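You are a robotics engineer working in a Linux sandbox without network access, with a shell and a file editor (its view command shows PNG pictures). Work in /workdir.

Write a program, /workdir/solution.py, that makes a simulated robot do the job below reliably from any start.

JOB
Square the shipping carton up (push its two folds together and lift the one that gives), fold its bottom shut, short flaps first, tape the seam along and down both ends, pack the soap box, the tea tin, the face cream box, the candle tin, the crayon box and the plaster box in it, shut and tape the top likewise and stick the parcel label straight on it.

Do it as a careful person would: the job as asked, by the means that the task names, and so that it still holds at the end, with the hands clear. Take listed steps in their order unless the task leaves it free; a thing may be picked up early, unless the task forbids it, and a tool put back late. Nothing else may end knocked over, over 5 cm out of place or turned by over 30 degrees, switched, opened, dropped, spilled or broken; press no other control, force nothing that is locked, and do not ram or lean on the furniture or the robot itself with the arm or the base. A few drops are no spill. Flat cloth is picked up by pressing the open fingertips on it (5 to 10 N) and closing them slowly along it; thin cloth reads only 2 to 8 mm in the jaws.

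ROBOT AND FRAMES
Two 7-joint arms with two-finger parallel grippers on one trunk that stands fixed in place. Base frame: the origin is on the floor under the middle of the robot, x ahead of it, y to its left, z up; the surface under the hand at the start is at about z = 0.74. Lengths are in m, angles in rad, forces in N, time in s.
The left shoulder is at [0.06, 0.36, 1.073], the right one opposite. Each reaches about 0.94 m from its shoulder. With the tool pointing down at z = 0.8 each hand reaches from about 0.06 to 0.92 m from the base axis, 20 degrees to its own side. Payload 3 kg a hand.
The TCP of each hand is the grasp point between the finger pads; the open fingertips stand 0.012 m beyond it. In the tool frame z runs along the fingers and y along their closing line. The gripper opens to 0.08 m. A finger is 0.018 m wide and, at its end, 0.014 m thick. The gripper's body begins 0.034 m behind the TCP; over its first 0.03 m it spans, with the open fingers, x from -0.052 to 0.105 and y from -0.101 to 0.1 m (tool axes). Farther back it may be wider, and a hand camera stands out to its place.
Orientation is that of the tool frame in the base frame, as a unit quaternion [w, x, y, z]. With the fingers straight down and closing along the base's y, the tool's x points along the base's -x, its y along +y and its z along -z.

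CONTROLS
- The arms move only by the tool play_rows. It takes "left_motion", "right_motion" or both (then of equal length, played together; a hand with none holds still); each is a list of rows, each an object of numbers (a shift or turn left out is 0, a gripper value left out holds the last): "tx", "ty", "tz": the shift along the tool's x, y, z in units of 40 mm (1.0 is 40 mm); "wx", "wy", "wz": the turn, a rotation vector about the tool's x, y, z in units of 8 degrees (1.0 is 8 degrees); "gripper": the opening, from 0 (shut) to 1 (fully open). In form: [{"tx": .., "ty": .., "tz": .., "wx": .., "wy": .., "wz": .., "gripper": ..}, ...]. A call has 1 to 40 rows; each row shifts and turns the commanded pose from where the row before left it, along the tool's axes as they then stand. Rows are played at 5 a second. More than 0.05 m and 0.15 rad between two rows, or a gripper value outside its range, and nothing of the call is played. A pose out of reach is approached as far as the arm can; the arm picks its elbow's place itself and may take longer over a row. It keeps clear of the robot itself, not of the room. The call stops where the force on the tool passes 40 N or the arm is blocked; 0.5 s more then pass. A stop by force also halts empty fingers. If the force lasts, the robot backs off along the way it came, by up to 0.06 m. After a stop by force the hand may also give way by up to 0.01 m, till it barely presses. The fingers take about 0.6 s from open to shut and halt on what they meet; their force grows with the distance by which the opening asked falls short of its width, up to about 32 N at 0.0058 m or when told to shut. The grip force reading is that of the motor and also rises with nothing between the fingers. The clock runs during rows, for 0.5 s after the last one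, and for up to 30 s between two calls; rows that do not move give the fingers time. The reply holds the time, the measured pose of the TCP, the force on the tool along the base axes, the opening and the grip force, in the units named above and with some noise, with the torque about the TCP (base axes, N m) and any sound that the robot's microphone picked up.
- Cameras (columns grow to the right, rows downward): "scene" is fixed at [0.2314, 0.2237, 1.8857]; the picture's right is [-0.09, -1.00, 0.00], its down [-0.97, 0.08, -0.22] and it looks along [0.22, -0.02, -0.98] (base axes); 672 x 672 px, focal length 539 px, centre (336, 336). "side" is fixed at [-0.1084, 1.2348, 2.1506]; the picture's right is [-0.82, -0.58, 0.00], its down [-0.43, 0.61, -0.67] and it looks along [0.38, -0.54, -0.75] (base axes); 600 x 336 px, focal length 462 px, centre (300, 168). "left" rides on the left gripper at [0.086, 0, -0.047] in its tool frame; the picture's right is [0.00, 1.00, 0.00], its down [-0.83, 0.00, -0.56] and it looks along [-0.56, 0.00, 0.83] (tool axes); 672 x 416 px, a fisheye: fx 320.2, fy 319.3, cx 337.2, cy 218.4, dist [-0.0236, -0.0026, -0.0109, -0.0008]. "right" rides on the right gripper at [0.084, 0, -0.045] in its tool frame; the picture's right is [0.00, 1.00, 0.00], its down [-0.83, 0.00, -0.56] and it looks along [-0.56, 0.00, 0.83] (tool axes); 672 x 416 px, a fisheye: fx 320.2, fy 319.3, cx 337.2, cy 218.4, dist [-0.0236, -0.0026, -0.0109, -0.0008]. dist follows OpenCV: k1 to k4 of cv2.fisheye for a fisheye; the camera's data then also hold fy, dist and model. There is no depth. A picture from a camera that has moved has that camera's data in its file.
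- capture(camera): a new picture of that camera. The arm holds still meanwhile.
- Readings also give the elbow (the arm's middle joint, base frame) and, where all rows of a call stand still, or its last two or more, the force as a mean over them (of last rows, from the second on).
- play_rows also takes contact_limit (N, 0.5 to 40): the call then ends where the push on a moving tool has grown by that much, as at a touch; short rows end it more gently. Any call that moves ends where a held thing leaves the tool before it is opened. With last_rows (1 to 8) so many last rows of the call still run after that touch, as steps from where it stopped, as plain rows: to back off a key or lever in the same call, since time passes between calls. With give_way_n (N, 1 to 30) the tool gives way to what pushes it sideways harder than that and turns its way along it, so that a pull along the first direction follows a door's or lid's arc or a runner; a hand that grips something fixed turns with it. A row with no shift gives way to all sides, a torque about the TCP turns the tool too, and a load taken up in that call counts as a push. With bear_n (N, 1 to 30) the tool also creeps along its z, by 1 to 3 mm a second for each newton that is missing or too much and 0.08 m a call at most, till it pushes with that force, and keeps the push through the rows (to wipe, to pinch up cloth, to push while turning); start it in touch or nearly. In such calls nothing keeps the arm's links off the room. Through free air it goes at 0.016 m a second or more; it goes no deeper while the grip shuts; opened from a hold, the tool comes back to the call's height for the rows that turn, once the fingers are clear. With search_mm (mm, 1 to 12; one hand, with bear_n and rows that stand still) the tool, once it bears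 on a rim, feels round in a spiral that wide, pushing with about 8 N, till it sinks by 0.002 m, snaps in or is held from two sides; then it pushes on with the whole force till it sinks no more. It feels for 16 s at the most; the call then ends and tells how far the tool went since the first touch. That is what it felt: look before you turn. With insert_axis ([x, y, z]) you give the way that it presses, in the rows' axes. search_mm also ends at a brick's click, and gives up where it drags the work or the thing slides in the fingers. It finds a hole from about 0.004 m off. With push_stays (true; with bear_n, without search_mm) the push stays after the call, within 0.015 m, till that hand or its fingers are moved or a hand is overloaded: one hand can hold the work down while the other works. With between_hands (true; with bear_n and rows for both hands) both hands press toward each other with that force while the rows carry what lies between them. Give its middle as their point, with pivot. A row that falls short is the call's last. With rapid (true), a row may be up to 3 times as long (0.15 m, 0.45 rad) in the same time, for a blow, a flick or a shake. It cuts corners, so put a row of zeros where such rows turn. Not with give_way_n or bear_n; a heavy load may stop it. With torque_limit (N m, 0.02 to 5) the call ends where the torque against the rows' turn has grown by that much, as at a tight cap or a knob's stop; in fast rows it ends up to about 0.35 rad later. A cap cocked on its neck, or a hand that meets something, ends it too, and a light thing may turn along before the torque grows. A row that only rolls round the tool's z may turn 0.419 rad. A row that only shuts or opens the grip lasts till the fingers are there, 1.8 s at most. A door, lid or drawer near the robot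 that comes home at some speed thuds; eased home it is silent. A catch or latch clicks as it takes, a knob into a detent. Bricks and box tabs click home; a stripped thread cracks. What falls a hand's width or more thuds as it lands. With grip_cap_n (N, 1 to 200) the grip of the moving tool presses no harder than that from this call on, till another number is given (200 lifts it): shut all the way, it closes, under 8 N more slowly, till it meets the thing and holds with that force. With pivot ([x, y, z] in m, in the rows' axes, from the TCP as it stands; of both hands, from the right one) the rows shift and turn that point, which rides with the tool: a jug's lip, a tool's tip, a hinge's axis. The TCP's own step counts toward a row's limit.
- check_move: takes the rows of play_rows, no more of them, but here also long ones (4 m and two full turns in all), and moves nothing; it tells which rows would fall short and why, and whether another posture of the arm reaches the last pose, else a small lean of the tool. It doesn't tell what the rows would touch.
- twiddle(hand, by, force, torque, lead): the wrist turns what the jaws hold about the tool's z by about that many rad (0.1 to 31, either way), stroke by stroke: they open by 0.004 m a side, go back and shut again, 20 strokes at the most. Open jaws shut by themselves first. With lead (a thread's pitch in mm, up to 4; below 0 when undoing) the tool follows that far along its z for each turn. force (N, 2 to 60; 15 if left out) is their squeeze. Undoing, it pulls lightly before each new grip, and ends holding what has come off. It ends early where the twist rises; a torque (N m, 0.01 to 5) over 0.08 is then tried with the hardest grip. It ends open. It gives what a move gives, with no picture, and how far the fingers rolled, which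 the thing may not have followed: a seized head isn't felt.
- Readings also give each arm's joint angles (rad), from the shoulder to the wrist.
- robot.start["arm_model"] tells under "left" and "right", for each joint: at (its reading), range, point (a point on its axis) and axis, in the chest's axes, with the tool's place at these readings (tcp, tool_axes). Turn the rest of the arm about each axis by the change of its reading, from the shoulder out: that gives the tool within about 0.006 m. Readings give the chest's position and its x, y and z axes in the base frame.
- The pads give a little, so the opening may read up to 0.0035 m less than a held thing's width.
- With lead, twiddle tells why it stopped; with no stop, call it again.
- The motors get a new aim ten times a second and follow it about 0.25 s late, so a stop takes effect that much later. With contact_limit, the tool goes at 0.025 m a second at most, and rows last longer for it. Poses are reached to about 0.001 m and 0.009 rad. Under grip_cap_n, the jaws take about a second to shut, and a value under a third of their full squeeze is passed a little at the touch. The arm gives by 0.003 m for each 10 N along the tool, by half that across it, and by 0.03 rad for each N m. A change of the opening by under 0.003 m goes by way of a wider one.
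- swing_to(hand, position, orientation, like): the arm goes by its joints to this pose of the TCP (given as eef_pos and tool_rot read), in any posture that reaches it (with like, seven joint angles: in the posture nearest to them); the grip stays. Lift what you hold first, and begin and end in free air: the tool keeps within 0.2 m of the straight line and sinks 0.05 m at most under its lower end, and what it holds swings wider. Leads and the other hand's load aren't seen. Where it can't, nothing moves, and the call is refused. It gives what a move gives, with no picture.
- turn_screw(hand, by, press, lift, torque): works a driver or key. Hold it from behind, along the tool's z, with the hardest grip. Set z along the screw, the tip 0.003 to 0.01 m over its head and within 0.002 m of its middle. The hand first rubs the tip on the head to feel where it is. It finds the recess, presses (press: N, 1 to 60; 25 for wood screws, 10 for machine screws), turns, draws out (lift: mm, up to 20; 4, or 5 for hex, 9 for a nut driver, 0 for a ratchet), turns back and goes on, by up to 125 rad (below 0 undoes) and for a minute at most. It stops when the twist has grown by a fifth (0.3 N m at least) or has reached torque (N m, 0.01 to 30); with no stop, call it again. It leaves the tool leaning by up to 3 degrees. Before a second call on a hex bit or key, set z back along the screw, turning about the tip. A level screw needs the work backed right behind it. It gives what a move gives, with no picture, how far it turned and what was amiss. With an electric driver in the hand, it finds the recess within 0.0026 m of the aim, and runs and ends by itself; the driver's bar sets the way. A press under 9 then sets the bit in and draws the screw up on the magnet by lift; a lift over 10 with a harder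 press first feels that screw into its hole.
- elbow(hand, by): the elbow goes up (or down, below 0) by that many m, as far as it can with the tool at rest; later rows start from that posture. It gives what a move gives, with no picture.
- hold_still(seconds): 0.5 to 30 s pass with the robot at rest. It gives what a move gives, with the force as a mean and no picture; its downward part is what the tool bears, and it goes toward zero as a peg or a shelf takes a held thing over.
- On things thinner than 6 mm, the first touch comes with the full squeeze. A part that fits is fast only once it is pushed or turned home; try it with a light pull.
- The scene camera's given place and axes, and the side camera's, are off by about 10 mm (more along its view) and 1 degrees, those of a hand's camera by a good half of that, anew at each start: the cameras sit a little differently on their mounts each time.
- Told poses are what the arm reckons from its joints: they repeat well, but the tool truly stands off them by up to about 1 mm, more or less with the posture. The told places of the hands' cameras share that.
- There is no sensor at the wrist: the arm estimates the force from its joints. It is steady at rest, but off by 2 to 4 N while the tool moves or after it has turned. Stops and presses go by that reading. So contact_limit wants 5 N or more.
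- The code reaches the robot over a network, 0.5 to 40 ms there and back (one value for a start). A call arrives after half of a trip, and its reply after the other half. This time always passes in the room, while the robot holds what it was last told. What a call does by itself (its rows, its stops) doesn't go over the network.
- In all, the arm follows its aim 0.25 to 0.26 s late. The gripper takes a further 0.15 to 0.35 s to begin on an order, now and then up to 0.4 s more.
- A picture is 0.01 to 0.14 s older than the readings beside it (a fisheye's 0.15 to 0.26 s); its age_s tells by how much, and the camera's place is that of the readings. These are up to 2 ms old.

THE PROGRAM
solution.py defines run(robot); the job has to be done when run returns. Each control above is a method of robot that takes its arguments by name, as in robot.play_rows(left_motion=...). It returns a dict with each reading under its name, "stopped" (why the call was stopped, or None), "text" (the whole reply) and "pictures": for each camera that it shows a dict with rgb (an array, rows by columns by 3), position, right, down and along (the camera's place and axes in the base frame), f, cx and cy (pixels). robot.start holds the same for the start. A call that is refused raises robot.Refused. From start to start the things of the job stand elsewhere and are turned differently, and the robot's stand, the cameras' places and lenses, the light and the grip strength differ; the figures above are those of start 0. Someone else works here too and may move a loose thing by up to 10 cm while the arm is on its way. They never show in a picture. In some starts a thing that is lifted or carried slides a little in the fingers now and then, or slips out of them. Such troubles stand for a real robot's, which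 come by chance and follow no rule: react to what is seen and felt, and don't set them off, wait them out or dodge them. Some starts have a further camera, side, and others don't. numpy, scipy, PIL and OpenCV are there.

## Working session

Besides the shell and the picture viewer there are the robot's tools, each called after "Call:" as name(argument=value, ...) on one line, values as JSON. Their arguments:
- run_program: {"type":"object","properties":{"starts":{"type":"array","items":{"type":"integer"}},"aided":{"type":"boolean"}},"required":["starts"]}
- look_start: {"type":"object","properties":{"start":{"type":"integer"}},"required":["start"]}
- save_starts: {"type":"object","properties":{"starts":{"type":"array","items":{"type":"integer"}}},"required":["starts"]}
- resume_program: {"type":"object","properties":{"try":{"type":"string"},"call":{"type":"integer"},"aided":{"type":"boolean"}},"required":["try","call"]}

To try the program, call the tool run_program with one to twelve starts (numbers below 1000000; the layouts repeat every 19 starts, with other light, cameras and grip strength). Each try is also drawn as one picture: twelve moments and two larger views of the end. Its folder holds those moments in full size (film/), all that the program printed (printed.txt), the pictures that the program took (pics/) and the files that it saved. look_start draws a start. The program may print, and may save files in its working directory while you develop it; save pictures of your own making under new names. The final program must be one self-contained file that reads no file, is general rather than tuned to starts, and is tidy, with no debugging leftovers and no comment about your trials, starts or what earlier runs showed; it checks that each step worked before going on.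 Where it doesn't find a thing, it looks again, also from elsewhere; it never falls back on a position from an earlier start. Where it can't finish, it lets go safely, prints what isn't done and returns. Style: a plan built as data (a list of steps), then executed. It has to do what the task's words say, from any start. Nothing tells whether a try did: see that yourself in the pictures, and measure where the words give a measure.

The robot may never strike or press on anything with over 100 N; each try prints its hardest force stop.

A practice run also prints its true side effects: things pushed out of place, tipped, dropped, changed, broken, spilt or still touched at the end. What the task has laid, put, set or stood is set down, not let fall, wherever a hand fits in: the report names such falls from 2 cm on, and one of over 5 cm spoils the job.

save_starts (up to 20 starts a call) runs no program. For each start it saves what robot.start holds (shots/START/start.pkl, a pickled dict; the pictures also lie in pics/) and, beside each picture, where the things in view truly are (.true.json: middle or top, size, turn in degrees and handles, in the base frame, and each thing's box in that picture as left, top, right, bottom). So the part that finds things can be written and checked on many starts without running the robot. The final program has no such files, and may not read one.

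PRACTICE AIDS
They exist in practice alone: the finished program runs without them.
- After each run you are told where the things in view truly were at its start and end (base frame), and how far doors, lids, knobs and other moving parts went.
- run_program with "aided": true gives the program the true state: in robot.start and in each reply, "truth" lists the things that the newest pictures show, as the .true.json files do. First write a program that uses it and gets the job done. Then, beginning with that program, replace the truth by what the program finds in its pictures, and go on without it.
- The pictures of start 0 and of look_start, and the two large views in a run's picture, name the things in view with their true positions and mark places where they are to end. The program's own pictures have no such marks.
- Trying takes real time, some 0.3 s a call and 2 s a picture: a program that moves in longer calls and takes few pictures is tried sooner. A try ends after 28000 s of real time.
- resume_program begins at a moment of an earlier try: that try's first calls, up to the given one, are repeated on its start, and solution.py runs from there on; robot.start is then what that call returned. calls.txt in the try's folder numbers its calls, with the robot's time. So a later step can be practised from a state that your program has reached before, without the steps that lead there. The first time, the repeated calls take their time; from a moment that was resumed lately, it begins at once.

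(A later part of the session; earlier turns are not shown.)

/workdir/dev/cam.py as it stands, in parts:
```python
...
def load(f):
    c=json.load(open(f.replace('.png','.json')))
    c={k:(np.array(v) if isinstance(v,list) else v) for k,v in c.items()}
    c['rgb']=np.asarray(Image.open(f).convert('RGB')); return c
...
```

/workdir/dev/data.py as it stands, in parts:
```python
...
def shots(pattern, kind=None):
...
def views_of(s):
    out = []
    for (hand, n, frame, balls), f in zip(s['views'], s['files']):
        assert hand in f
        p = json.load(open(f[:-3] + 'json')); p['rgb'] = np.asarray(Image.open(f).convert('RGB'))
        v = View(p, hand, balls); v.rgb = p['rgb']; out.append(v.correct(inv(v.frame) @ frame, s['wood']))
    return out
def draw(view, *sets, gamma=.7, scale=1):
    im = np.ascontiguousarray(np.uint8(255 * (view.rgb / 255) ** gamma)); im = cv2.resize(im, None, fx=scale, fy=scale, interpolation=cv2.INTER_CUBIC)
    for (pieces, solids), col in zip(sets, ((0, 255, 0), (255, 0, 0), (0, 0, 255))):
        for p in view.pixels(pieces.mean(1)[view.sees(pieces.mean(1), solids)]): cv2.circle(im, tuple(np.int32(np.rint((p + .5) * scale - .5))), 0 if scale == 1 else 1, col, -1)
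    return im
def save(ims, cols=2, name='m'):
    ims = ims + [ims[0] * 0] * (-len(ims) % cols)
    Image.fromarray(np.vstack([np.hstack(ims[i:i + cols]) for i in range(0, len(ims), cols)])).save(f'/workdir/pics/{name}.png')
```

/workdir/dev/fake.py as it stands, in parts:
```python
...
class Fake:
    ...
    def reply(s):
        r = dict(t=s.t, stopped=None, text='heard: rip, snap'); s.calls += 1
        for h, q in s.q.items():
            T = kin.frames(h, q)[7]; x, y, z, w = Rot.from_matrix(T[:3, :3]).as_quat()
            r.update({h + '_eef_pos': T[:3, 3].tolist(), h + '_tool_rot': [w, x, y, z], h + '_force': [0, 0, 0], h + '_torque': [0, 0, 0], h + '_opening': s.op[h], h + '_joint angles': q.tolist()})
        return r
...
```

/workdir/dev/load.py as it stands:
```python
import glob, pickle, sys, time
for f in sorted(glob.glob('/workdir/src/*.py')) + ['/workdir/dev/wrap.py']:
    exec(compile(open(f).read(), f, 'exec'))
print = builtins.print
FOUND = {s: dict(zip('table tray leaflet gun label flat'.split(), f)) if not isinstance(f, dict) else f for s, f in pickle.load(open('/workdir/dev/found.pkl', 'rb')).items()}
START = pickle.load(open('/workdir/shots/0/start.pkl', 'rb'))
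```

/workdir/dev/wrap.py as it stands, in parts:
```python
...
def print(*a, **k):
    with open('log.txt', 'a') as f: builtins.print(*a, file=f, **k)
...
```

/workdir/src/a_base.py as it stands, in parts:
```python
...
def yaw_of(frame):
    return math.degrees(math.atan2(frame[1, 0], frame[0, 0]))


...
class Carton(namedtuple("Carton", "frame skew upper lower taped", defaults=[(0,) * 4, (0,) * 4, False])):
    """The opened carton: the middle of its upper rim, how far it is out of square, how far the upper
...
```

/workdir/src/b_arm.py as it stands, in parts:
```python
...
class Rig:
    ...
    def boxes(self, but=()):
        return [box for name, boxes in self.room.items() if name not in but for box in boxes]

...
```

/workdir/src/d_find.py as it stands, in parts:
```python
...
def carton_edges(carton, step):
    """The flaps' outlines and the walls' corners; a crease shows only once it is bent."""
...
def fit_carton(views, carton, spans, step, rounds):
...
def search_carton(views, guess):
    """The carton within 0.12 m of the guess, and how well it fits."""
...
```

```bash
cd /workdir; sed -i "s/h + '_opening': s.op\[h\],/h + '_opening': s.op[h], h + '_gripper_force': 14,/" dev/fake.py; dev/lg 082_start1010 35 36 | cut -c1-170 | head -40; dev/lg 082_start1007 27 27 | cut -c1-190 | head -16; grep -h -B1 -A0 "STOP" runs/082_start1012/log.txt | cut -c1-260 | head
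```

```text
--- 082_start1010
== 35 hold it straight over the carton (call 543,cpu 142,17:24)
 #544 play1 t=893.9 L(.483,.167,1.054) F(-0,0,-3) o79.9 | 
CARTON (.566,.145,-8) sk 3 [90 90 90 90] moved [115. 1.] err [ 3. 114.] 0 3 0
WAY right .44 swings 2 [-.2 .1 -0. 2.4 1.5 .2 -.2] [ .9 .3 0. 2. -1. .7 -2.9]
 #547 play1 t=900.1 R(.586,-.500,.964) F(-5,-4,-4) o.4 | 
 #548 swin t=904.2 R(.599,-.151,1.066) F(5,2,5) o.4 | parcel@r=-0,3,49 
 #549 swin t=905.9 R(.572,-.027,1.022) F(6,3,5) o.4 | parcel@r=-0,1,50 
 #550 swin t=907.2 R(.549,.039,1.004) F(4,4,6) o.4 | parcel@r=-1,-4,50 
 #551 play6 t=908.1 R(.546,.051,1.002) F(8,2,4) o.4 d(31,-58,13) | 
 #554 swin t=910.9 R(.546,.050,1.002) F(6,3,4) o.4 | 
ANCHOR right .01 margin .98
WAY right .40 swings 0
 #555 play4 t=915.4 R(.546,.052,1.002) F(7,-0,6) o.4 d(31,-57,13) | 
 #558 swin t=918.2 R(.547,.051,1.002) F(4,1,4) o.4 | 
ANCHOR right .01 margin .95
WAY right .40 swings 0
 #559 play4 t=922.9 R(.547,.053,1.002) F(7,-0,6) o.4 d(32,-56,13) | 
 #562 swin t=925.7 R(.548,.052,1.002) F(4,-0,5) o.4 | 
ANCHOR right .01 margin .93
TROUBLE offer_label:2484>lower_label:2473
Trouble in the step 'hold it straight over the carton': an arm does not get to its work
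 #564 play1 t=926.5 L(.483,.169,1.068) F(-6,3,-9) o79.9 d(-0,2,-2) | 
== 35 hold it straight over the carton (call 564,cpu 155,17:26)
 #565 play3 t=927.6 L(.486,.283,1.054) F(0,-0,-3) o79.9 | 
CARTON (.559,.036,-8) sk 2 [90 90 90 90] moved [110. 0.] err [-4. 4.] 0 2 0
 #568 play4 t=930.8 R(.508,-.002,.990) F(5,3,3) o.4 | parcel@r=-0,-8,49 
 #569 play8 t=933.0 R(.508,-.000,.875) F(3,3,5) o.4 | soapb=643,-20,761,82,0 candle=568,66,760,118,0 plaste=557,-7,756,-98,180 parcel@r=-1,26,38 
 #570 play7 t=934.9 L(.574,.043,1.039) F(-0,1,-1) o79.9 | 
LABEL (.546,-.004,-6) err [-6. 3.] 1
== 36 lay it on the carton (call 572,cpu 156,17:27)
 #573 play10 t=938.6 L(.592,-.012,.922) F(1,2,-1) o20.5 M.2 | 
 #574 play4 t=939.9 L(.592,-.012,.866) F(0,1,-1) o20.5 M.1 | 
 #575 play1 t=940.7 L(.592,-.012,.866) F(-0,0,-0) o20.5 M.0 | 
 #576 play2 t=941.6 L(.592,-.012,.861) F(-1,1,4) o20.5 M-.1 | 
 #577 play2 t=942.5 L(.592,-.013,.861) F(-3,2,9) o20.9 M-.0 d(0,-0,4) | 
 #578 play1 t=943.2 L(.592,-.013,.861) F(-5,3,13) o20.9 M.0 d(0,-0,6) | 
 #579 play1 t=944.3 R(.508,-.001,.875) F(2,3,3) o16.6 | parcel=548,-7,860,-97,18 
 #580 play10 t=946.9 R(.440,-.053,.939) F(4,3,3) o16.6 | parcel=545,-7,846,-97,4 
--- 082_start1007
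== 27 fold the top's long flaps (call 394,cpu 118,17:16)
 #395 play27 t=680.6 L(.386,.126,.969) F(-3,3,2) o80.0 R(.492,.006,.959) F(-2,3,-4) o.0 | 
 #396 play6 t=682.4 L(.384,.135,.859) F(-2,2,3) o80.0 R(.487,.029,.941) F(-2,2,-3) o.0 | ltf=88 rtf=88 
 #397 play10 t=684.9 R(.466,.122,.912) F(-1,2,-1) o.0 | btf=44 
 #398 play3 t=686.0 L(.378,.164,.979) F(-3,3,2) o80.0 | ltf=86 
 #399 play5 t=687.5 R(.461,.142,.864) F(0,5,5) o.0 d(-0,0,3) | btf=90 rtf=90 
 #400 play11 t=690.2 L(.317,.227,.969) F(-1,2,-0) o60.0 | 
 #401 play14 t=693.5 L(.323,.137,.869) F(1,6,6) o60.4 d(2,0,1) | ftf=76 ltf=90 
 #402 play1 t=694.2 L(.323,.132,.864) F(-4,6,4) o60.4 | ftf=82 
 #403 play1 t=694.9 L(.323,.132,.864) F(-1,4,4) o60.4 | 
 #404 play2 t=695.8 L(.323,.131,.859) F(1,2,5) o60.1 | ftf=88 
 #405 play2 t=696.7 L(.323,.131,.857) F(-4,3,16) o60.1 d(1,-0,4) | ftf=90 
 #406 play1 t=697.4 L(.323,.131,.857) F(-4,5,20) o60.1 d(1,-0,5) | 
 #407 play2 t=698.5 R(.482,.095,.934) F(-2,3,-4) o.0 | 
== 27 fold the top's long flaps (call 501,cpu 159,17:23)
  #286 play8 t=531.8 L(0.536,0.064,0.795) F(-0,2,-1) o47.9 |  
  #287 play1 t=533.8 L(0.537,0.064,0.767) F(1,-0,-1) o47.9 d(0,0,4) |  STOP stopped in row 1 (left hand): the force on the tool changed by as much as was asked; the commanded pose now li
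--
  #311 play8 t=567.0 L(0.539,0.123,0.809) F(-0,-0,-1) o48.6 |  
  #312 play1 t=568.9 L(0.538,0.123,0.782) F(0,3,2) o48.6 d(-1,1,4) |  STOP stopped in row 1 (left hand): the force on the tool changed by as much as was asked; the commanded pose now li
--
  #336 play8 t=601.8 L(0.485,0.122,0.809) F(-1,-1,-0) o47.9 |  
  #337 play1 t=603.7 L(0.486,0.123,0.782) F(0,1,0) o47.9 d(1,-1,4) |  STOP stopped in row 1 (left hand): the force on the tool changed by as much as was asked; the commanded pose now li
--
  #382 play8 t=665.7 L(0.485,0.065,0.790) F(0,1,-2) o44.6 |  
```

```bash
cd /workdir; sed -n 135,209p src/d_find.py; cat dev/data.py; grep -h "^CARTON" runs/07[4-9]*/log.txt runs/08*/log.txt | awk -F'err' 'NF>1{gsub(/[\[\]]/," ",$2); split($2,a," "); if (a[1]^2+a[2]^2>49) print}' | head -20;  grep -h "^CARTON" runs/07[4-9]*/log.txt runs/08*/log.txt | wc -l; grep -H "40 N" runs/082*/log.txt | cut -c6-230
```

```text
        pieces += [line((a, y, z), (b, y, FLAT_TOP)) for y in (-edge, -crease, crease, edge)]
        pieces += [line((a, -edge, z), (a, edge, z)), line((b, -edge, FLAT_TOP), (b, edge, FLAT_TOP))]
    return np.concatenate(pieces)


def find_flat(views, yaws=(-75, 105), **area):
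    """The flat carton, turned by less than a right angle from one of these yaws."""
    top, edges = TopView(views, TABLE + 0.011, cell=0.003, **area), flat_edges()
    frames = [lifted(top.find_edges(edges, yaw + sweep(-90, 90, 2))[0], TABLE - top.z) for yaw in yaws]
    frame, quality = max((fit_frame(views, frame, edges, reach=0.008, angle=2.5) for frame in frames), key=quality_of)
    return frame if quality > 0.2 else None


def flap_edges(panel, step, crease, end):
    """A flap's two sides and, if asked for, its crease and its free end."""
    frame, half, length = panel
    faces = [oblong(-half, 0, half, length, z) for z in ((-CARD / 2, CARD / 2) if step < 0.02 else (0,))]
    return np.concatenate([apply(frame @ turn(X, 90), line(corners[k - 1], corners[k], step))
                           for corners in faces for k, shows in enumerate((True, crease, True, end)) if shows])


def carton_edges(carton, step):
    """The flaps' outlines and the walls' corners; a crease shows only once it is bent."""
    panels = list(carton.panels())
    flaps = zip(panels[1::3] + panels[2::3], [*carton.upper, *carton.lower], [carton.taped] * 4 + [False] * 4)
    return np.concatenate([flap_edges(panel, step, abs(angle) > 15, not taped) for panel, angle, taped in flaps]
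                          + [apply(frame, line((x, 0, 0), (x, 0, length), step))
                             for frame, half, length in panels[::3] for x in (-half, half)])


def fit_carton(views, carton, spans, step, rounds):
    def moved(x, y, yaw, skew=carton.skew):
        rise = abs(carton.frame[2, 1]) * LONG.hinge * (cos(skew) - cos(carton.skew))  # if it lies on its side
        frame = pose(carton.frame[:3, 3] + (x, y, rise), turn(Z, yaw)[:3, :3] @ carton.frame[:3, :3])
        return carton._replace(frame=frame, skew=skew)

    def model(*values):
        return carton_edges(moved(*values), step), moved(*values).boxes()

    values, quality = fit(views, model, (0, 0, 0, carton.skew)[:len(spans)], spans, rounds)
    return moved(*values), quality


def fit_flaps(views, carton):
    """The angle of each upper flap at which most of its outline shows."""
    upper = list(carton.upper)

    def support(k, angle):
        bent = carton._replace(upper=upper[:k] + [angle] + upper[k + 1:])
        pieces = flap_edges(list(bent.panels())[3 * k + 1], 0.008, False, angle < 88 or not carton.taped)
        edges = np.concatenate([view.along(pieces[view.sees(pieces.mean(1), bent.boxes())]) for view in views])
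        return (edges.sum() + 4) / (len(edges) + 20) - min(abs(angle - carton.upper[k]) / 200, 0.17)

    for k in (2, 3, 0, 1):
        if k < 2 and min(upper[2:]) > 70:
            return carton._replace(upper=(90,) * 4)
        upper[k] = max(range(-90, 91, 2), key=lambda angle: support(k, angle))
    return carton._replace(upper=upper, taped=False)


def search_carton(views, guess):
    """The carton within 0.12 m of the guess, and how well it fits."""
    offsets = itertools.product(sweep(-0.1, 0.1, 0.05), repeat=2)
    rough = [fit_carton(views, guess._replace(frame=shift(*by) @ guess.frame), (0.03, 0.03, 12), 0.025, (1,))
             for by in offsets]
    carton, _ = max((fit_carton(views, start, (0.012, 0.012, 4, 8), 0.012, (1, 0.4))
                     for start, _ in sorted(rough, key=quality_of)[-3:]), key=quality_of)
    if carton.frame[2, 2] > 0.5:
        carton = fit_flaps(views, carton)
    return fit_carton(views, carton, (0.004, 0.004, 1.5, 2), 0.008, (1, 0.35, 0.12))


def find_carton(views, *guesses):
    return max((None, 0.33), *(search_carton(views, guess) for guess in guesses), key=quality_of)[0]

"""recorded views with truth"""
exec(open('/workdir/dev/load.py').read())
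import json, os
from PIL import Image
exec(open('/workdir/dev/aid.py').read().split('def record(')[0]); exec('def true_fallen(' + open('/workdir/dev/aid.py').read().split('def true_fallen(')[1].split('\n#END')[0])
def shots(pattern, kind=None):
    for d in sorted(glob.glob('/workdir/runs/' + pattern)):
        if not os.path.exists(d + '/shots.pkl'): continue
        pics = [p for p in sorted(glob.glob(d + '/pics/*.png'), key=lambda p: int(os.path.basename(p).split('_')[0])) if '/000_' not in p]
        S = pickle.load(open(d + '/shots.pkl', 'rb'))
        ok = lambda o: all(v[1] + o <= len(pics) and v[0] in pics[v[1] - 1 + o] and norm(json.load(open(pics[v[1] - 1 + o][:-3] + 'json'))['position'] - v[2][:3, 3]) < .025 for s in S for v in s['views'])
        off = next((o for o in (0, 1, 2) if ok(o)), None)
        if off is None: continue
        for k, s in enumerate(S):
            if kind and s['kind'] != kind: continue
            s['name'] = f"{os.path.basename(d).replace('start', '')}:{k} step {s['step']}"; s['files'] = [pics[v[1] - 1 + off] for v in s['views']]
            yield s
def views_of(s):
    out = []
    for (hand, n, frame, balls), f in zip(s['views'], s['files']):
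        assert hand in f
        p = json.load(open(f[:-3] + 'json')); p['rgb'] = np.asarray(Image.open(f).convert('RGB'))
        v = View(p, hand, balls); v.rgb = p['rgb']; out.append(v.correct(inv(v.frame) @ frame, s['wood']))
    return out
def draw(view, *sets, gamma=.7, scale=1):
    im = np.ascontiguousarray(np.uint8(255 * (view.rgb / 255) ** gamma)); im = cv2.resize(im, None, fx=scale, fy=scale, interpolation=cv2.INTER_CUBIC)
    for (pieces, solids), col in zip(sets, ((0, 255, 0), (255, 0, 0), (0, 0, 255))):
        for p in view.pixels(pieces.mean(1)[view.sees(pieces.mean(1), solids)]): cv2.circle(im, tuple(np.int32(np.rint((p + .5) * scale - .5))), 0 if scale == 1 else 1, col, -1)
    return im
def save(ims, cols=2, name='m'):
    ims = ims + [ims[0] * 0] * (-len(ims) % cols)
    Image.fromarray(np.vstack([np.hstack(ims[i:i + cols]) for i in range(0, len(ims), cols)])).save(f'/workdir/pics/{name}.png')
CARTON (0.566,0.145,-8) sk 3 [90 90 90 90] moved [115.   1.]      3. 114.  0 3 0
260
082_start1007/log.txt:  #504 play4 t=854.2 R(0.461,0.143,0.868) F(-4,-1,-2) o0.0 d(1,1,6) | btf=88 rtf=90 soapb=467,124,761,102,0 teati=455,204,768,30,0 plaste=387,102,756,-78,0 STOP stopped in row 4 (right hand): the force o
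082_start1007/log.txt:Trouble in the step 'fold the top's long flaps': stopped in row 4 (right hand): the force on the tool passed its limit at 40 N (the readings are from after the stop); the commanded pose is now the measur
082_start1007/log.txt:  #514 play4 t=872.5 R(0.461,0.142,0.868) F(-2,2,0) o11.7 d(1,1,7) | btf=90 rtf=90 C=362,225,792,12,90 soapb=466,121,761,102,0 candle=370,177,760,-33,0 crayon=299,84,757,-78,0 STOP stopped in row 4 (righ
082_start1007/log.txt:Trouble in the step 'fold the top's long flaps': stopped in row 4 (right hand): the force on the tool passed its limit at 40 N (the readings are from after the stop); the commanded pose is now the measur
082_start1012/log.txt:  #448 play5 t=776.1 R(0.593,0.077,0.868) F(3,-0,8) o0.0 d(1,1,7) | btf=87 STOP stopped in row 5 (right hand): the force on the tool passed its limit at 40 N (the readings are from after the
082_start1012/log.txt:Trouble in the step 'fold the top's long flaps': stopped in row 5 (right hand): the force on the tool passed its limit at 40 N (the readings are from after the stop); the commanded pose is now the measur
082_start1012/log.txt:  #462 play5 t=803.4 R(0.590,0.078,0.877) F(4,-0,8) o0.0 d(-0,-1,16) | btf=80 ltf=89 C=511,170,792,2,90 soapb=600,48,761,-89,0 teati=602,129,768,-18,0 STOP stopped in row 5 (right hand): the force on the
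082_start1012/log.txt:Trouble in the step 'fold the top's long flaps': stopped in row 5 (right hand): the force on the tool passed its limit at 40 N (the readings are from after the stop); the commanded pose is now the measur
082_start1012/log.txt:  #498 play1 t=861.6 L(0.454,0.082,0.860) F(-0,4,5) o60.1 d(1,-1,11) | btf=88 STOP stopped in row 1 (left hand): the force on the tool passed its limit at 40 N (the readings are from after the 
082_start1012/log.txt:Trouble in the step 'start the tape on the top's far end': stopped in row 1 (left hand): the force on the tool passed its limit at 40 N (the readings are from after the stop); the commanded pose is now t
082_start1014/log.txt:  #34 play2 t=59.8 L(0.447,0.303,0.766) F(0,2,2) o30.4 R(0.505,-0.099,0.775) F(-2,-0,2) o80.0 d(0,-2,2) |  STOP stopped in row 2 (right hand): the force on the tool passed its limit at 40 N (the readings
082_start1014/log.txt:Trouble in the step 'square the carton up': stopped in row 2 (right hand): the force on the tool passed its limit at 40 N (the readings are from after the stop); the commanded pose is now the measured on
082_start1014/log.txt:  #56 play18 t=97.7 L(0.453,0.296,0.758) F(0,2,-0) o29.8 d(3,4,4) R(0.486,0.048,0.931) F(0,-2,1) o80.0 d(8,-13,12) | lw=87 C=471,137,742,-83,0 STOP stopped in row 18 (right hand): the force on the tool p
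082_start1014/log.txt:Trouble in the step 'square the carton up': stopped in row 18 (right hand): the force on the tool passed its limit at 40 N (the readings are from after the stop); the commanded pose is now the measured o
082_start1014/log.txt:  #118 play6 t=232.2 L(0.420,0.119,0.947) F(-4,1,2) o79.7 d(1,-1,5) R(0.512,0.034,1.030) F(-3,0,-4) o0.0 | lbf=85 rbf=85 C=407,218,876,-171,90 STOP stopped in row 6 (left hand): the force on the tool pas
082_start1014/log.txt:Trouble in the step 'fold the bottom's long flaps': stopped in row 6 (left hand): the force on the tool passed its limit at 40 N (the readings are from after the stop); the commanded pose is now the meas
082_start1014/log.txt:  #423 play9 t=671.0 R(0.536,0.004,1.107) F(0,-3,2) o3.8 d(-77,-193,24) |  STOP stopped in row 7 (right hand): the force on the tool passed its limit at 40 N (the readings are from after the
082_start1014/log.txt:  #840 play9 t=1225.2 R(0.525,0.005,1.109) F(-2,-3,-1) o9.9 d(-70,-197,21) |  STOP stopped in row 6 (right hand): the force on the tool passed its limit at 40 N (the readings are from after the
082_start1014/log.txt:  #843 play5 t=1229.2 R(0.538,0.018,1.104) F(1,-2,-1) o9.9 d(-107,-164,68) |  STOP stopped in row 2 (right hand): the force on the tool passed its limit at 40 N (the readings are from after the
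082_start1014/log.txt:  #986 play9 t=1422.2 R(0.527,0.008,1.109) F(-1,-2,-1) o5.8 d(-71,-193,22) |  STOP stopped in row 7 (right hand): the force on the tool passed its limit at 40 N (the readings are from after the
082_start1014/log.txt:  #1119 play5 t=1603.7 R(0.560,0.039,1.101) F(1,-2,3) o0.0 d(-93,-139,62) |  STOP stopped in row 3 (right hand): the force on the tool passed its limit at 40 N (the readings are from after the
082_start1014/log.txt:  #1161 play5 t=1665.0 R(0.559,0.037,1.099) F(0,0,0) o9.9 d(-96,-138,67) |  STOP stopped in row 3 (right hand): the force on the tool passed its limit at 40 N (the readings are from after the
```

```bash
cd /workdir; dev/lg 082_start1012 26 27 | cut -c1-170 | head -44; dev/lg 082_start1007 27 27 | cut -c1-170 | sed -n 15,36p; cat > /tmp/tc.py <<'E'
exec(open('/workdir/dev/data.py').read())
for s in shots('082_start1010','carton'):
    if s['step']==35:
        v=views_of(s); g,c=(Carton(*a) for a in s['args'][:2]); r,q=search_carton(v,g); r2,q2=fit_carton(v,fit_carton(v,g,(.012,.012,4,8),.012,(1,.4))[0],(0.004, 0.004, 1.5, 2), 0.008, (1, 0.35, 0.12))
        print(q,q2,g.taped); save([draw(v[0],(carton_edges(r2,.004),r2.boxes()),(carton_edges(r,.004),r.boxes()))],1); break
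E
python3 /tmp/tc.py
```

```text
--- 082_start1012
== 26 fold the top's short flaps (call 435,cpu 121,17:19)
WAY left .14 swings 0
WAY right .15 swings 0
WAY left .14 swings 0
 #436 play7 t=750.6 L(.700,.093,.956) F(1,-2,-1) o79.9 R(.326,.102,.957) F(2,1,1) o79.9 | 
 #437 play16 t=754.3 L(.644,.095,.843) F(1,1,7) o79.6 d(-0,0,4) R(.384,.100,.843) F(2,2,9) o79.9 d(0,0,4) | ltf=115 rtf=115 plaste=513,59,756,-91,0 
 #439 play6 t=757.5 L(.655,.093,.957) F(1,-1,0) o79.9 R(.372,.101,.959) F(2,-1,1) o79.9 | ltf=62 rtf=63 
 #440 play6 t=760.0 L(.438,.238,1.054) F(-0,-2,1) o79.9 R(.436,-.042,1.055) F(0,0,1) o79.9 | 
CARTON (.514,.098,-1) sk -1 [ 64 64 -14 -14] moved [1. 0.] err [-0. 3.] 0 0 2
== 27 fold the top's long flaps (call 443,cpu 129,17:20)
 #444 play19 t=768.1 L(.512,.078,.968) F(-4,-3,2) o79.9 R(.591,-.063,.958) F(3,0,4) o.0 | 
 #445 play6 t=769.9 L(.513,.088,.859) F(-4,-6,5) o79.9 R(.591,-.039,.941) F(4,1,3) o.0 | ltf=88 rtf=88 
 #446 play10 t=772.4 R(.592,.056,.912) F(4,-1,6) o.0 | btf=45 
 #447 play3 t=774.3 L(.514,.117,.978) F(-3,-3,3) o79.9 | ltf=86 
 #448 play5 t=776.1 R(.593,.077,.868) F(3,-0,8) o.0 d(1,1,7) | btf=87 STOP stopped in row 5 (right hand): the force on the tool passed its limit at 40 N
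TROUBLE fold_long:2023>go:484
Trouble in the step 'fold the top's long flaps': stopped in row 5 (right hand): the force on the tool passed its limit at 40 N
 #450 play1 t=777.3 R(.593,.077,.868) F(5,0,7) o9.0 | btf=90 rtf=90 soapb=597,55,761,-92,0 crayon=423,57,757,-88,0 
 #451 play13 t=780.4 L(.514,.119,1.069) F(-3,-4,1) o79.9 R(.592,.076,1.066) F(4,0,4) o10.1 d(-1,-1,-3) | btf=45 rtf=88 C=512,185,792,0,90 soapb=598,60,761,-90,0 teati=602
 #452 play19 t=784.9 L(.437,.238,1.053) F(1,-0,1) o79.9 R(.434,-.041,1.051) F(2,2,2) o10.1 d(-1,-1,-3) | 
 #453 swin t=785.7 R(.434,-.041,1.051) F(2,2,2) o10.1 | 
ANCHOR right .00 margin .52
 #454 play1 t=787.2 L(.436,.239,1.053) F(0,-0,0) o79.9 d(-2,1,-1) R(.434,-.040,1.054) F(2,1,2) o10.1 | 
CARTON (.513,.099,1) sk -0 [ 84 88 -28 -14] moved [2. 1.] err [-1. 1.] 0 1 73
== 27 fold the top's long flaps (call 457,cpu 133,17:21)
 #458 play19 t=796.0 L(.512,.079,.969) F(-4,-4,2) o79.9 R(.592,-.083,.943) F(2,0,6) o.0 | 
 #459 play6 t=797.7 L(.513,.090,.861) F(-3,-2,9) o79.9 d(0,2,2) R(.592,-.057,.929) F(3,0,6) o.0 | btf=85 ltf=89 rtf=90 C=511,168,792,1,90 soapb=599,45,761,-90,0 teati=602
 #460 play12 t=800.6 R(.590,.059,.911) F(2,0,4) o.0 | 
 #461 play3 t=801.8 L(.511,.120,.977) F(-3,-4,1) o79.9 d(-1,2,-1) | btf=53 ftf=-15 ltf=87 
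 #462 play5 t=803.4 R(.590,.078,.877) F(4,-0,8) o.0 d(-0,-1,16) | btf=80 ltf=89 C=511,170,792,2,90 soapb=600,48,761,-89,0 teati=602,129,768,-18,0 STOP stopped in row 5 (r
TROUBLE fold_long:2023>go:484
Trouble in the step 'fold the top's long flaps': stopped in row 5 (right hand): the force on the tool passed its limit at 40 N
 #464 play1 t=804.6 R(.591,.079,.877) F(4,1,8) o9.4 | btf=82 
 #465 play13 t=807.7 L(.511,.121,1.069) F(-4,-3,0) o79.9 d(-1,3,-1) R(.590,.077,1.070) F(2,1,4) o10.1 | btf=46 ltf=86 rtf=88 
WAY right .04 swings 1 [ .7 .3 -.1 1.9 1. .8 -2.7] [ .3 -.3 .4 2.5 .4 .6 -.6]
 #466 play19 t=812.4 L(.435,.241,1.052) F(-0,-1,1) o79.9 d(-2,3,-2) | 
 #467 play1 t=813.2 R(.590,.076,1.109) F(2,1,3) o10.1 | 
 #468 swin t=816.6 R(.433,-.039,1.095) F(2,2,1) o10.1 | 
 #469 play1 t=817.3 R(.432,-.040,1.055) F(1,1,3) o10.1 | 
 #470 swin t=818.0 L(.435,.241,1.052) F(-1,-0,0) o79.9 | 
ANCHOR left .00 margin .28
 #471 play1 t=818.8 L(.437,.239,1.054) F(-1,-1,2) o79.9 R(.433,-.039,1.055) F(1,2,2) o10.1 | 
CARTON (.514,.086,2) sk -0 [ 86 88 46 -16] moved [13. 2.] err [-0. 2.] 0 0 1
 #407 play2 t=698.5 R(.482,.095,.934) F(-2,3,-4) o.0 | 
== 27 fold the top's long flaps (call 501,cpu 159,17:23)
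 #502 play13 t=850.9 R(.471,.096,.937) F(-3,1,-3) o.0 | 
 #503 play6 t=852.6 R(.464,.130,.904) F(-3,1,-1) o.0 | 
 #504 play4 t=854.2 R(.461,.143,.868) F(-4,-1,-2) o.0 d(1,1,6) | btf=88 rtf=90 soapb=467,124,761,102,0 teati=455,204,768,30,0 plaste=387,102,756,-78,0 STOP stopped in row
TROUBLE fold_long:2023>go:484
Trouble in the step 'fold the top's long flaps': stopped in row 4 (right hand): the force on the tool passed its limit at 40 N
 #506 play1 t=855.3 R(.461,.143,.868) F(-3,-0,0) o9.6 | btf=90 
 #507 play13 t=858.4 L(.374,.301,1.069) F(4,-1,-1) o70.2 R(.460,.143,1.066) F(-2,1,-6) o10.0 | btf=53 rtf=88 
 #508 play13 t=861.5 L(.373,.304,1.054) F(3,-1,-1) o70.2 R(.299,.007,1.052) F(-2,-1,-4) o10.0 d(-1,-0,-2) | 
CARTON (.379,.143,12) sk -1 [90 90 54 52] moved [2. 0.] err [-2. 2.] 0 0 2
== 27 fold the top's long flaps (call 511,cpu 162,17:24)
 #512 play13 t=869.1 R(.470,.094,.936) F(-2,1,-5) o.0 | 
 #513 play6 t=870.9 R(.463,.127,.903) F(-2,-1,-4) o.0 | btf=54 
 #514 play4 t=872.5 R(.461,.142,.868) F(-2,2,0) o11.7 d(1,1,7) | btf=90 rtf=90 C=362,225,792,12,90 soapb=466,121,761,102,0 candle=370,177,760,-33,0 crayon=299,84,757,-78,
TROUBLE fold_long:2023>go:484
Trouble in the step 'fold the top's long flaps': stopped in row 4 (right hand): the force on the tool passed its limit at 40 N
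 #516 play1 t=873.7 R(.461,.142,.870) F(0,5,3) o20.6 M.3 d(0,0,2) | C=362,223,792,12,90 teati=454,200,768,29,0 facec=283,163,768,-4,0 plaste=385,99,756,-79,0 
 #517 play13 t=876.8 L(.373,.304,1.069) F(2,-0,-2) o70.2 R(.461,.140,1.067) F(-1,1,-3) o21.5 M.3 | btf=53 rtf=88 
 #518 play13 t=880.1 L(.373,.302,1.053) F(3,-1,-1) o70.2 R(.300,.005,1.052) F(-2,-2,-3) o21.5 M-.1 d(-0,-1,-2) | 
CARTON (.378,.140,12) sk -0 [90 90 54 52] moved [4. 1.] err [-2. 2.] 0 0 2
== 27 fold the top's long flaps (call 521,cpu 166,17:25)
0.39041313108352044 0.38536217052884203 True
```

View /workdir/pics/m.png

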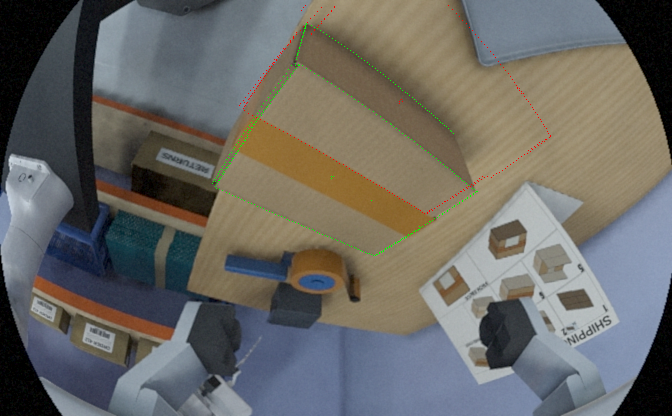

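```bash
cd /workdir; grep -n "^JOLT" src/*.py; grep -B6 -A3 "#423 \|#1119 " runs/082_start1014/log.txt | sed 's/0\././g; s/t=[0-9.]* //' | cut -c1-190; grep -B3 "#34 " runs/082_start1014/log.txt | sed 's/0\././g; s/t=[0-9.]* //' | cut -c1-190; python3 - <<'E'
exec(open('/workdir/dev/load.py').read())
s=pickle.loads(pickle.load(open('/workdir/runs/082_start1014/states.pkl','rb'))[3][2])
for k in ('table','gun','flat','leaflet','label'): print(k, s['job'][k][:3,3].round(3), round(yaw_of(s['job'][k])))
E
cat src/e_room.py; grep -n "def hand_balls" -A22 src/b_arm.py
```

```text
src/b_arm.py:10:JOLT = 35  # a touch of so many newtons ends a move that is meant to press
  #417 play1 L(.501,.320,1.171) F(0,-1,-2) o7.1 |  
  #418 swin L(.520,.200,1.170) F(1,1,-0) o7.1 |  
  #419 play1 L(.520,.200,1.130) F(0,0,0) o7.1 |  
  #420 hold L(.520,.200,1.130) F(0,0,-0) o7.1 R(.450,-.200,1.130) F(-0,0,-0) o.0 |  
FALLEN (.751,.237,-137) [ .36 -.93 -.    .77] err [-2. -2.  3.] [-39.  -2.   1.] [.22]
WAY right .65 swings 0
  #423 play9 R(.536,.004,1.107) F(0,-3,2) o3.8 d(-77,-193,24) |  STOP stopped in row 7 (right hand): the force on the tool passed its limit at 40 N (the readings are from after the
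  #424 hold L(.521,.205,1.130) F(2,1,-0) o7.1 d(1,5,-0) R(.537,.005,1.106) F(2,-2,1) o.0 |  
WAY right .40 swings 0
  #426 play7 R(.653,.099,1.049) F(0,1,1) o.0 d(-37,-30,18) |  
--
  #1113 hold L(.520,.201,1.129) F(2,1,1) o7.1 R(.450,-.200,1.129) F(2,-0,1) o.0 |  
FALLEN (.741,.268,-138) [ .36 -.93  .    .77] err [ 1. -5. -.] [-38.   3.  -2.] [.21]
WAY right .54 swings 0
  #1116 play9 R(.539,.021,1.109) F(-0,-2,1) o.0 d(-64,-178,18) |  STOP stopped in row 7 (left hand): the force on the tool passed its limit at 45 N (the readings are from after the 
  #1117 hold L(.525,.215,1.128) F(1,1,2) o7.1 d(5,15,-2) R(.539,.020,1.108) F(1,-1,1) o.0 |  
WAY right .41 swings 0
  #1119 play5 R(.560,.039,1.101) F(1,-2,3) o.0 d(-93,-139,62) |  STOP stopped in row 3 (right hand): the force on the tool passed its limit at 40 N (the readings are from after the
  #1120 hold L(.529,.230,1.125) F(0,1,1) o7.1 d(9,30,-5) R(.560,.040,1.101) F(0,-1,2) o.0 |  
  #1122 hold L(.529,.230,1.125) F(0,1,1) o7.1 d(9,30,-5) R(.559,.040,1.101) F(0,-1,2) o.0 |  
FALLEN (.741,.268,-138) [ .36 -.93  .    .77] err [ 5. -4. -.] [-25.   3.  -2.] [.24]
FLAT (.468,.163,-82) err [1. 4.] 1
== 3 square the carton up (call 32, cpu 27, 16:56)
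  #33 play5 L(.448,.303,.784) F(0,-0,1) o3.4 R(.505,-.099,.798) F(-1,2,1) o8.0 |  
  #34 play2 L(.447,.303,.766) F(0,2,2) o3.4 R(.505,-.099,.775) F(-2,-0,2) o8.0 d(0,-2,2) |  STOP stopped in row 2 (right hand): the force on the tool passed its limit at 40 N (the readings a
table [0.352 0.658 0.74 ] 0
gun [ 0.451 -0.217  0.769] 1
flat [0.468 0.163 0.74 ] -82
leaflet [ 0.752 -0.05   0.745] -2
label [ 0.612 -0.372  0.815] -12


def furniture(table):
    """The table, the robot's stand, the rack at the table's right end and the shelf over its far side."""
    return {"table": [Box(table, (0, 0.6, -0.1), (0.8, -TABLE_WIDTH, 0))],
            "stand": [Box(pose(), (-0.2, -0.05, 0.7), (-0.11, 0.05, 2)),
                      Box(pose(), (-0.3, -0.5, 0), (0.17, 0.5, TABLE))],
            "rack": [Box(table, (-1, -TABLE_WIDTH - 0.028, -0.7), (0.155, -2, 1.3))],
            "shelf": [Box(table, (0.58, 1, 0.56), (1, -2, 0.9))]}


def tray_boxes(tray):
    return [Box(shift(z=TABLE - tray[2, 3]) @ tray, (-0.162, -0.097, 0), (0.162, 0.097, 0.016))]


def tray_rim(tray):
    return [Box(tray @ turn(Z, 90 * k), (-half, out - 0.005, 0), (half, out, 0.012))
            for k, (half, out) in enumerate(((0.162, 0.097), (0.097, 0.162)) * 2)]


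def leaflet_boxes(leaflet):
    return [Box(leaflet @ turn(Y, 20), (0, -0.215, 0), (0.18, 0.215, 0.283))]


def gun_boxes(gun):
    return [Box(gun, (-0.06, -0.012, -0.029), (0.08, 0.012, 0.018)),
            Drum(gun, (0.076, -0.028, -0.029), (0.184, 0.08, 0.029)),
            Box(gun, (0.17, -0.046, -0.029), (0.248, 0, 0.029))]


def feeder_boxes(label):
    return [Box(label, (-0.034, -0.06, TABLE - FEEDER_TOP), (0.085, 0.06, 0)),
            Box(label, (-LABEL_LENGTH / 2, -LABEL_WIDTH / 2, -0.003), (0, LABEL_WIDTH / 2, 0.001))]
44:def hand_balls(opening=OPEN):
45-    fingers = [(0, side * (opening / 2 + y), z, radius) for side in (-1, 1)
46-               for y, z, radius in ((0.007, 0.002, 0.011), (0.016, -0.02, 0.013))]
47-    return np.array(fingers + beads((0, -0.08, -0.056), (0, 0.08, -0.056), 0.024)
48-                    + beads((0, -0.075, -0.08), (0, 0.075, -0.08), 0.031)
49-                    + [(-0.034, 0, -0.064, 0.024), (0.089, 0, -0.057, 0.017), (0.052, 0, -0.082, 0.014)])
50-
51-
52-def steps(start, path, speed=TOP_SPEED, spin=TOP_SPIN):
53-    """The poses, one for each row, that lead from start through the path."""
54-    return [between(a, b, share) for a, b in zip([start, *path], path)
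55-            for share in np.linspace(0, 1, row_count(a, b, speed, spin) + 1)[1:]]
56-
57-
58-def row_count(a, b, speed, spin):
59-    distance, angle = apart(a, b)
60-    return max(1, math.ceil(max(distance / speed, angle / spin) / ROW_TIME - 1e-6))
61-
62-
63-def by_hand(*paths):
64-    """For each hand that has a pose or a path, a list of poses."""
65-    return {hand: list(np.reshape(path, (-1, 4, 4))) for hand, path in zip(HANDS, paths) if path is not None}
66-
```

```bash
cd /workdir; grep "FALLEN\|thud\|^== \|^Trouble" runs/082_start1014/log.txt | sed 's/0\././g; s/t=[0-9.]* //' | tr -s ' ' | cut -c1-150 | sed -n 15,36p; grep -B6 -m1 "thud" runs/082_start1014/log.txt | sed 's/0\././g; s/t=[0-9.]* //' | cut -c1-160;  grep -n "^class Space" -A75 src/d_find.py | sed -n 1,85p | cut -d- -f2-
```

```text
Trouble in the step 'fold the bottom's long flaps': stopped in row 6 (left hand): the force on the tool passed its limit at 40 N (the readings are fro
== 7 fold the bottom's long flaps (call 125, cpu 67, 17:02)
== 8 see that the bottom is shut (call 138, cpu 70, 17:03)
== 9 take the tape gun (call 141, cpu 70, 17:03)
== 10 start the tape on the bottom's far end (call 148, cpu 71, 17:03)
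Trouble in the step 'start the tape on the bottom's far end': stopped in row 8 (right hand): the held thing left the tool; the commanded pose is now t
== 8 see that the bottom is shut (call 155, cpu 71, 17:04)
== 9 take the tape gun (call 160, cpu 73, 17:04)
Trouble in the step 'take the tape gun': the tape gun does not lie in its place
FALLEN (.590,.061,-95) [-.79 -.22 .57 1.18] err [ 248. 266. -278.] [-69. 25. -91.] [.25]
FALLEN (.748,.179,-138) [ .36 -.93 -. .77] err [-. -1. -.] [-35. 3. -4.] [.25]
FALLEN (.739,.231,-140) [ .36 -.93 . .77] err [ 1. -1. 1.] [-39. 5. -3.] [.21]
FALLEN (.739,.231,-140) [ .36 -.93 . .77] err [-. -1. -1.] [-8. -. -3.] [.28]
FALLEN (.726,.284,-141) [ .36 -.93 -. .77] err [ 1. -3. .] [-34. 4. -3.] [.2]
FALLEN (.726,.284,-141) [ .36 -.93 -. .77] err [ 4. -4. -1.] [-36. 4. -3.] [.21]
FALLEN (.751,.237,-137) [ .36 -.93 -. .77] err [-2. -2. 3.] [-39. -2. 1.] [.22]
FALLEN (.751,.237,-137) [ .36 -.93 -. .77] err [ 3. -6. -3.] [-29. 4. -2.] [.26]
FALLEN (.751,.243,-135) [ .36 -.93 -. .77] err [-1. 1. 1.] [-39. -3. -1.] [.22]
FALLEN (.751,.243,-135) [ .36 -.93 -. .77] err [ 3. -1. -3.] [-1. -1. -1.] [.29]
Trouble in the step 'see that the bottom is shut': the fallen tape gun does not come free
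FALLEN (.723,.294,-135) [ .36 -.93 . .77] err [ 2. -4. -.] [-34. 4. -3.] [.2]
FALLEN (.723,.294,-135) [ .36 -.93 . .77] err [ 2. -5. -.] [-35. 4. -2.] [.22]
```

```bash
cd /workdir; grep -n "Space\|^def " src/d_find.py src/c_view.py | head -50; grep "#149 \|#150 \|#151 \|#152 \|#153 \|#154 " runs/082_start1014/log.txt | sed 's/0\././g; s/t=[0-9.]* //' | cut -c1-170; grep -o "bluet=[^ ]*" runs/082_start1014/log.txt | head -5
```

```text
src/d_find.py:3:def around(frame, reach):
src/d_find.py:7:def table_area(table):
src/d_find.py:11:def find_table(top):
src/d_find.py:24:def find_tray(views, places):
src/d_find.py:33:def find_leaflet(top):
src/d_find.py:49:def find_gun(views, **area):
src/d_find.py:60:def handle_spots(grown):
src/d_find.py:65:def roll_spots(grown):
src/d_find.py:71:def gun_likeness(space, frames):
src/d_find.py:83:def breed_guns(space, frames, chance, first, last):
src/d_find.py:94:def find_fallen_gun(space, low, high):
src/d_find.py:112:def find_label(views, z=FEEDER_TOP, raised=False, **area):
src/d_find.py:128:def flat_edges():
src/d_find.py:140:def find_flat(views, yaws=(-75, 105), **area):
src/d_find.py:148:def flap_edges(panel, step, crease, end):
src/d_find.py:156:def carton_edges(carton, step):
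src/d_find.py:165:def fit_carton(views, carton, spans, step, rounds):
src/d_find.py:178:def fit_flaps(views, carton):
src/d_find.py:195:def search_carton(views, guess):
src/d_find.py:207:def find_carton(views, *guesses):
src/d_find.py:211:def tape_contrast(views, carton, x, z, outward):
src/d_find.py:219:def untaped(views, carton):
src/d_find.py:229:def item_edges(item):
src/d_find.py:238:def fit_item(item, views, place, reach=0.01, neighbours=()):
src/d_find.py:246:def unmoved(item, views, neighbours):
src/d_find.py:254:def find_item(restings, views, **area):
src/d_find.py:269:def share_inside(item, views, carton):
src/c_view.py:97:def sample(image, pixels):
src/c_view.py:102:def oblong(x0, y0, x1, y1, z=0.0):
src/c_view.py:106:def disc(centre, radius):
src/c_view.py:110:def line(a, b, step=0.005):
src/c_view.py:116:def outline(corners, step=0.005):
src/c_view.py:120:def fit(views, model, values, spans, rounds=(1, 0.35, 0.12, 0.04)):
src/c_view.py:150:def quality_of(fitted):
src/c_view.py:154:def fit_frame(views, frame, pieces, solids=(), reach=0.012, angle=5):
src/c_view.py:232:class Space:
src/c_view.py:248:def wood_colour(views):
src/c_view.py:254:def landmarks(view):
src/c_view.py:264:def camera_mounts(views):
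  #149 play12 R(.584,.048,1.143) F(6,-2,-2) o21.8 M.4 |  
  #150 swin R(.584,.048,1.143) F(5,-3,-2) o21.8 M.2 |  
  #151 play10 R(.583,.051,1.087) F(7,-3,2) o.0 d(1,-3,-0) | bbf=88 STOP stopped in row 8 (right hand): the held thing left the tool; the commanded pose is now the measure
  #152 play1 L(.357,.120,.941) F(-4,2,24) o59.8 d(1,-1,7) | bbf=90 
  #154 play1 R(.583,.052,1.088) F(6,-2,1) o14.1 |  
bluet=453,-219,769,1,0
bluet=748,179,772,-138,90
bluet=747,196,772,-139,88
bluet=743,213,772,-140,88
bluet=740,231,773,-141,87
```

```bash
cd /workdir; sed -n 58,110p src/d_find.py; sed -n 232,246p src/c_view.py; grep -n "^ROLL\|^GUN_\|ROLLER =" src/a_base.py; awk '/#160 /,/#330 /' runs/082_start1014/log.txt | grep -n "FALLEN\|bluet\|STOP\|CARTON\| C=" | sed 's/0\././g; s/t=[0-9.]* //' | tr -s ' ' | cut -c1-150 | head -16; cat > /tmp/tf.py <<'E'
exec(open('/workdir/dev/data.py').read())
S=list(shots('082_start1014','fallen')); v=views_of(S[1]); 
save([x.rgb for x in v[-2:]],2)
E
python3 /tmp/tf.py
```

```text
def handle_spots(grown):
    ring = outline(oblong(-0.017 - grown, -0.011 - grown, 0.017 + grown, 0.011 + grown), 0.018)[:, 0, ::-1]
    return np.concatenate([ring + x * X for x in np.linspace(-0.06 - 2 * grown, 0.045, 5)])


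def roll_spots(grown):
    """Round the roll's upper face, and round that half of its lower face which the gun's plate leaves uncovered."""
    upper, lower = (disc((ROLL + grown * Z) * (1, 1, side), ROLL_RADIUS + grown) for side in (1, -1))
    return np.concatenate([upper[::2], lower[:19:2]])


def gun_likeness(space, frames):
    """For each frame, how far a gun there has its colours, and its surroundings have not."""
    def share(colour, spots):
        return space.colour(colour, spots @ frames[:, :3, :3].transpose(0, 2, 1) + frames[:, None, :3, 3]).mean(1)

    handle = share("blue", handle_spots(-0.003)) - 0.7 * share("blue", handle_spots(0.004))
    roll = share("orange", roll_spots(-0.005)) - 0.7 * share("orange", roll_spots(0.006))
    core = share("blue", np.concatenate([disc(ROLL, 0.03)[::4], disc(ROLL * (1, 1, -1), 0.03)[5:14:2]]))
    roller = share("orange", ROLLER + oblong(-0.018, 0, 0.018, 0.01)[:, ::-1])
    return handle * (roll + 0.5 * core + 0.3 * roller)


def breed_guns(space, frames, chance, first, last):
    """Varies the best frames by ever less; returns the best of all."""
    for reach in np.geomspace(first, last, 12):
        young = frames[chance.choice(min(len(frames), 12), 250)]
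        young[:, :3, :3] = young[:, :3, :3] @ Rotation.from_rotvec(chance.normal(0, 15 * reach, (250, 3))).as_matrix()
        young[:, :3, 3] += chance.normal(0, reach, (250, 3)) * chance.random((250, 1))
        frames = np.concatenate([frames, young])
        frames = frames[np.argsort(-gun_likeness(space, frames))[:12]]
    return frames[0]


def find_fallen_gun(space, low, high):
    """The gun however it lies: poses that point from blue spots to orange ones are bred to ever better ones."""
    chance = np.random.default_rng(0)
    spots = chance.uniform((*low, TABLE), (*high, TABLE + 0.3), (700, 700, 3))
    blue, orange = (spots.reshape(-1, 3)[np.argsort(-space.colour(colour, spots), None)[chance.choice(count, 6000)]]
                    for colour, count in (("blue", 300), ("orange", 600)))
    frames = np.array([pose(a) @ axes(b - a, chance.normal(size=3)) @ axes(-X, Z)
                       for a, b in zip(blue, orange) if 0.06 < norm(b - a) < 0.22] + [pose()])
    best = breed_guns(space, frames, chance, 0.015, 0.003)
    rolled = [best @ turn(unit(ROLL * (1, 1, 0)), angle) for angle in (0, 90, 180, 270)]
    frames = np.array([breed_guns(space, frame[None], chance, 0.008, 0.0005) for frame in rolled])
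    likeness = gun_likeness(space, frames)
    gun = frames[likeness.argmax()]
    if abs(gun[2, 2]) > cos(20) and gun[2, 3] < GUN_HEIGHT + 0.011:
        gun = level(*gun[:2, 3], GUN_HEIGHT - 0.005 * (gun[2, 2] < 0), yaw_of(gun)) @ turn(X, 180 * (gun[2, 2] < 0))
    return gun if likeness.max() > 0.1 else None

class Space:
    """The colours in the space before known solids, as several views show them."""

    def __init__(self, views, solids):
        self.views, self.depths = views, [view.depths(solids) for view in views]

    def colour(self, name, points):
        """In what share of the views that see them the points have this colour."""
        coloured, seen = 0, 1
        for view, depths in zip(self.views, self.depths):
            pixels = view.pixels(points)
            shows = sample(depths, pixels) > 0.95 * norm(points - view.eye, axis=-1)
            coloured, seen = coloured + shows * view.colour(name, pixels), seen + shows
        return coloured / seen

187:GUN_HEIGHT = TABLE + 0.029
188:ROLL, ROLL_RADIUS, CORE_RADIUS = vec(0.130, 0.026, 0.024), 0.054, 0.037
189:ROLLER = vec(0.235, -0.033, 0)
```

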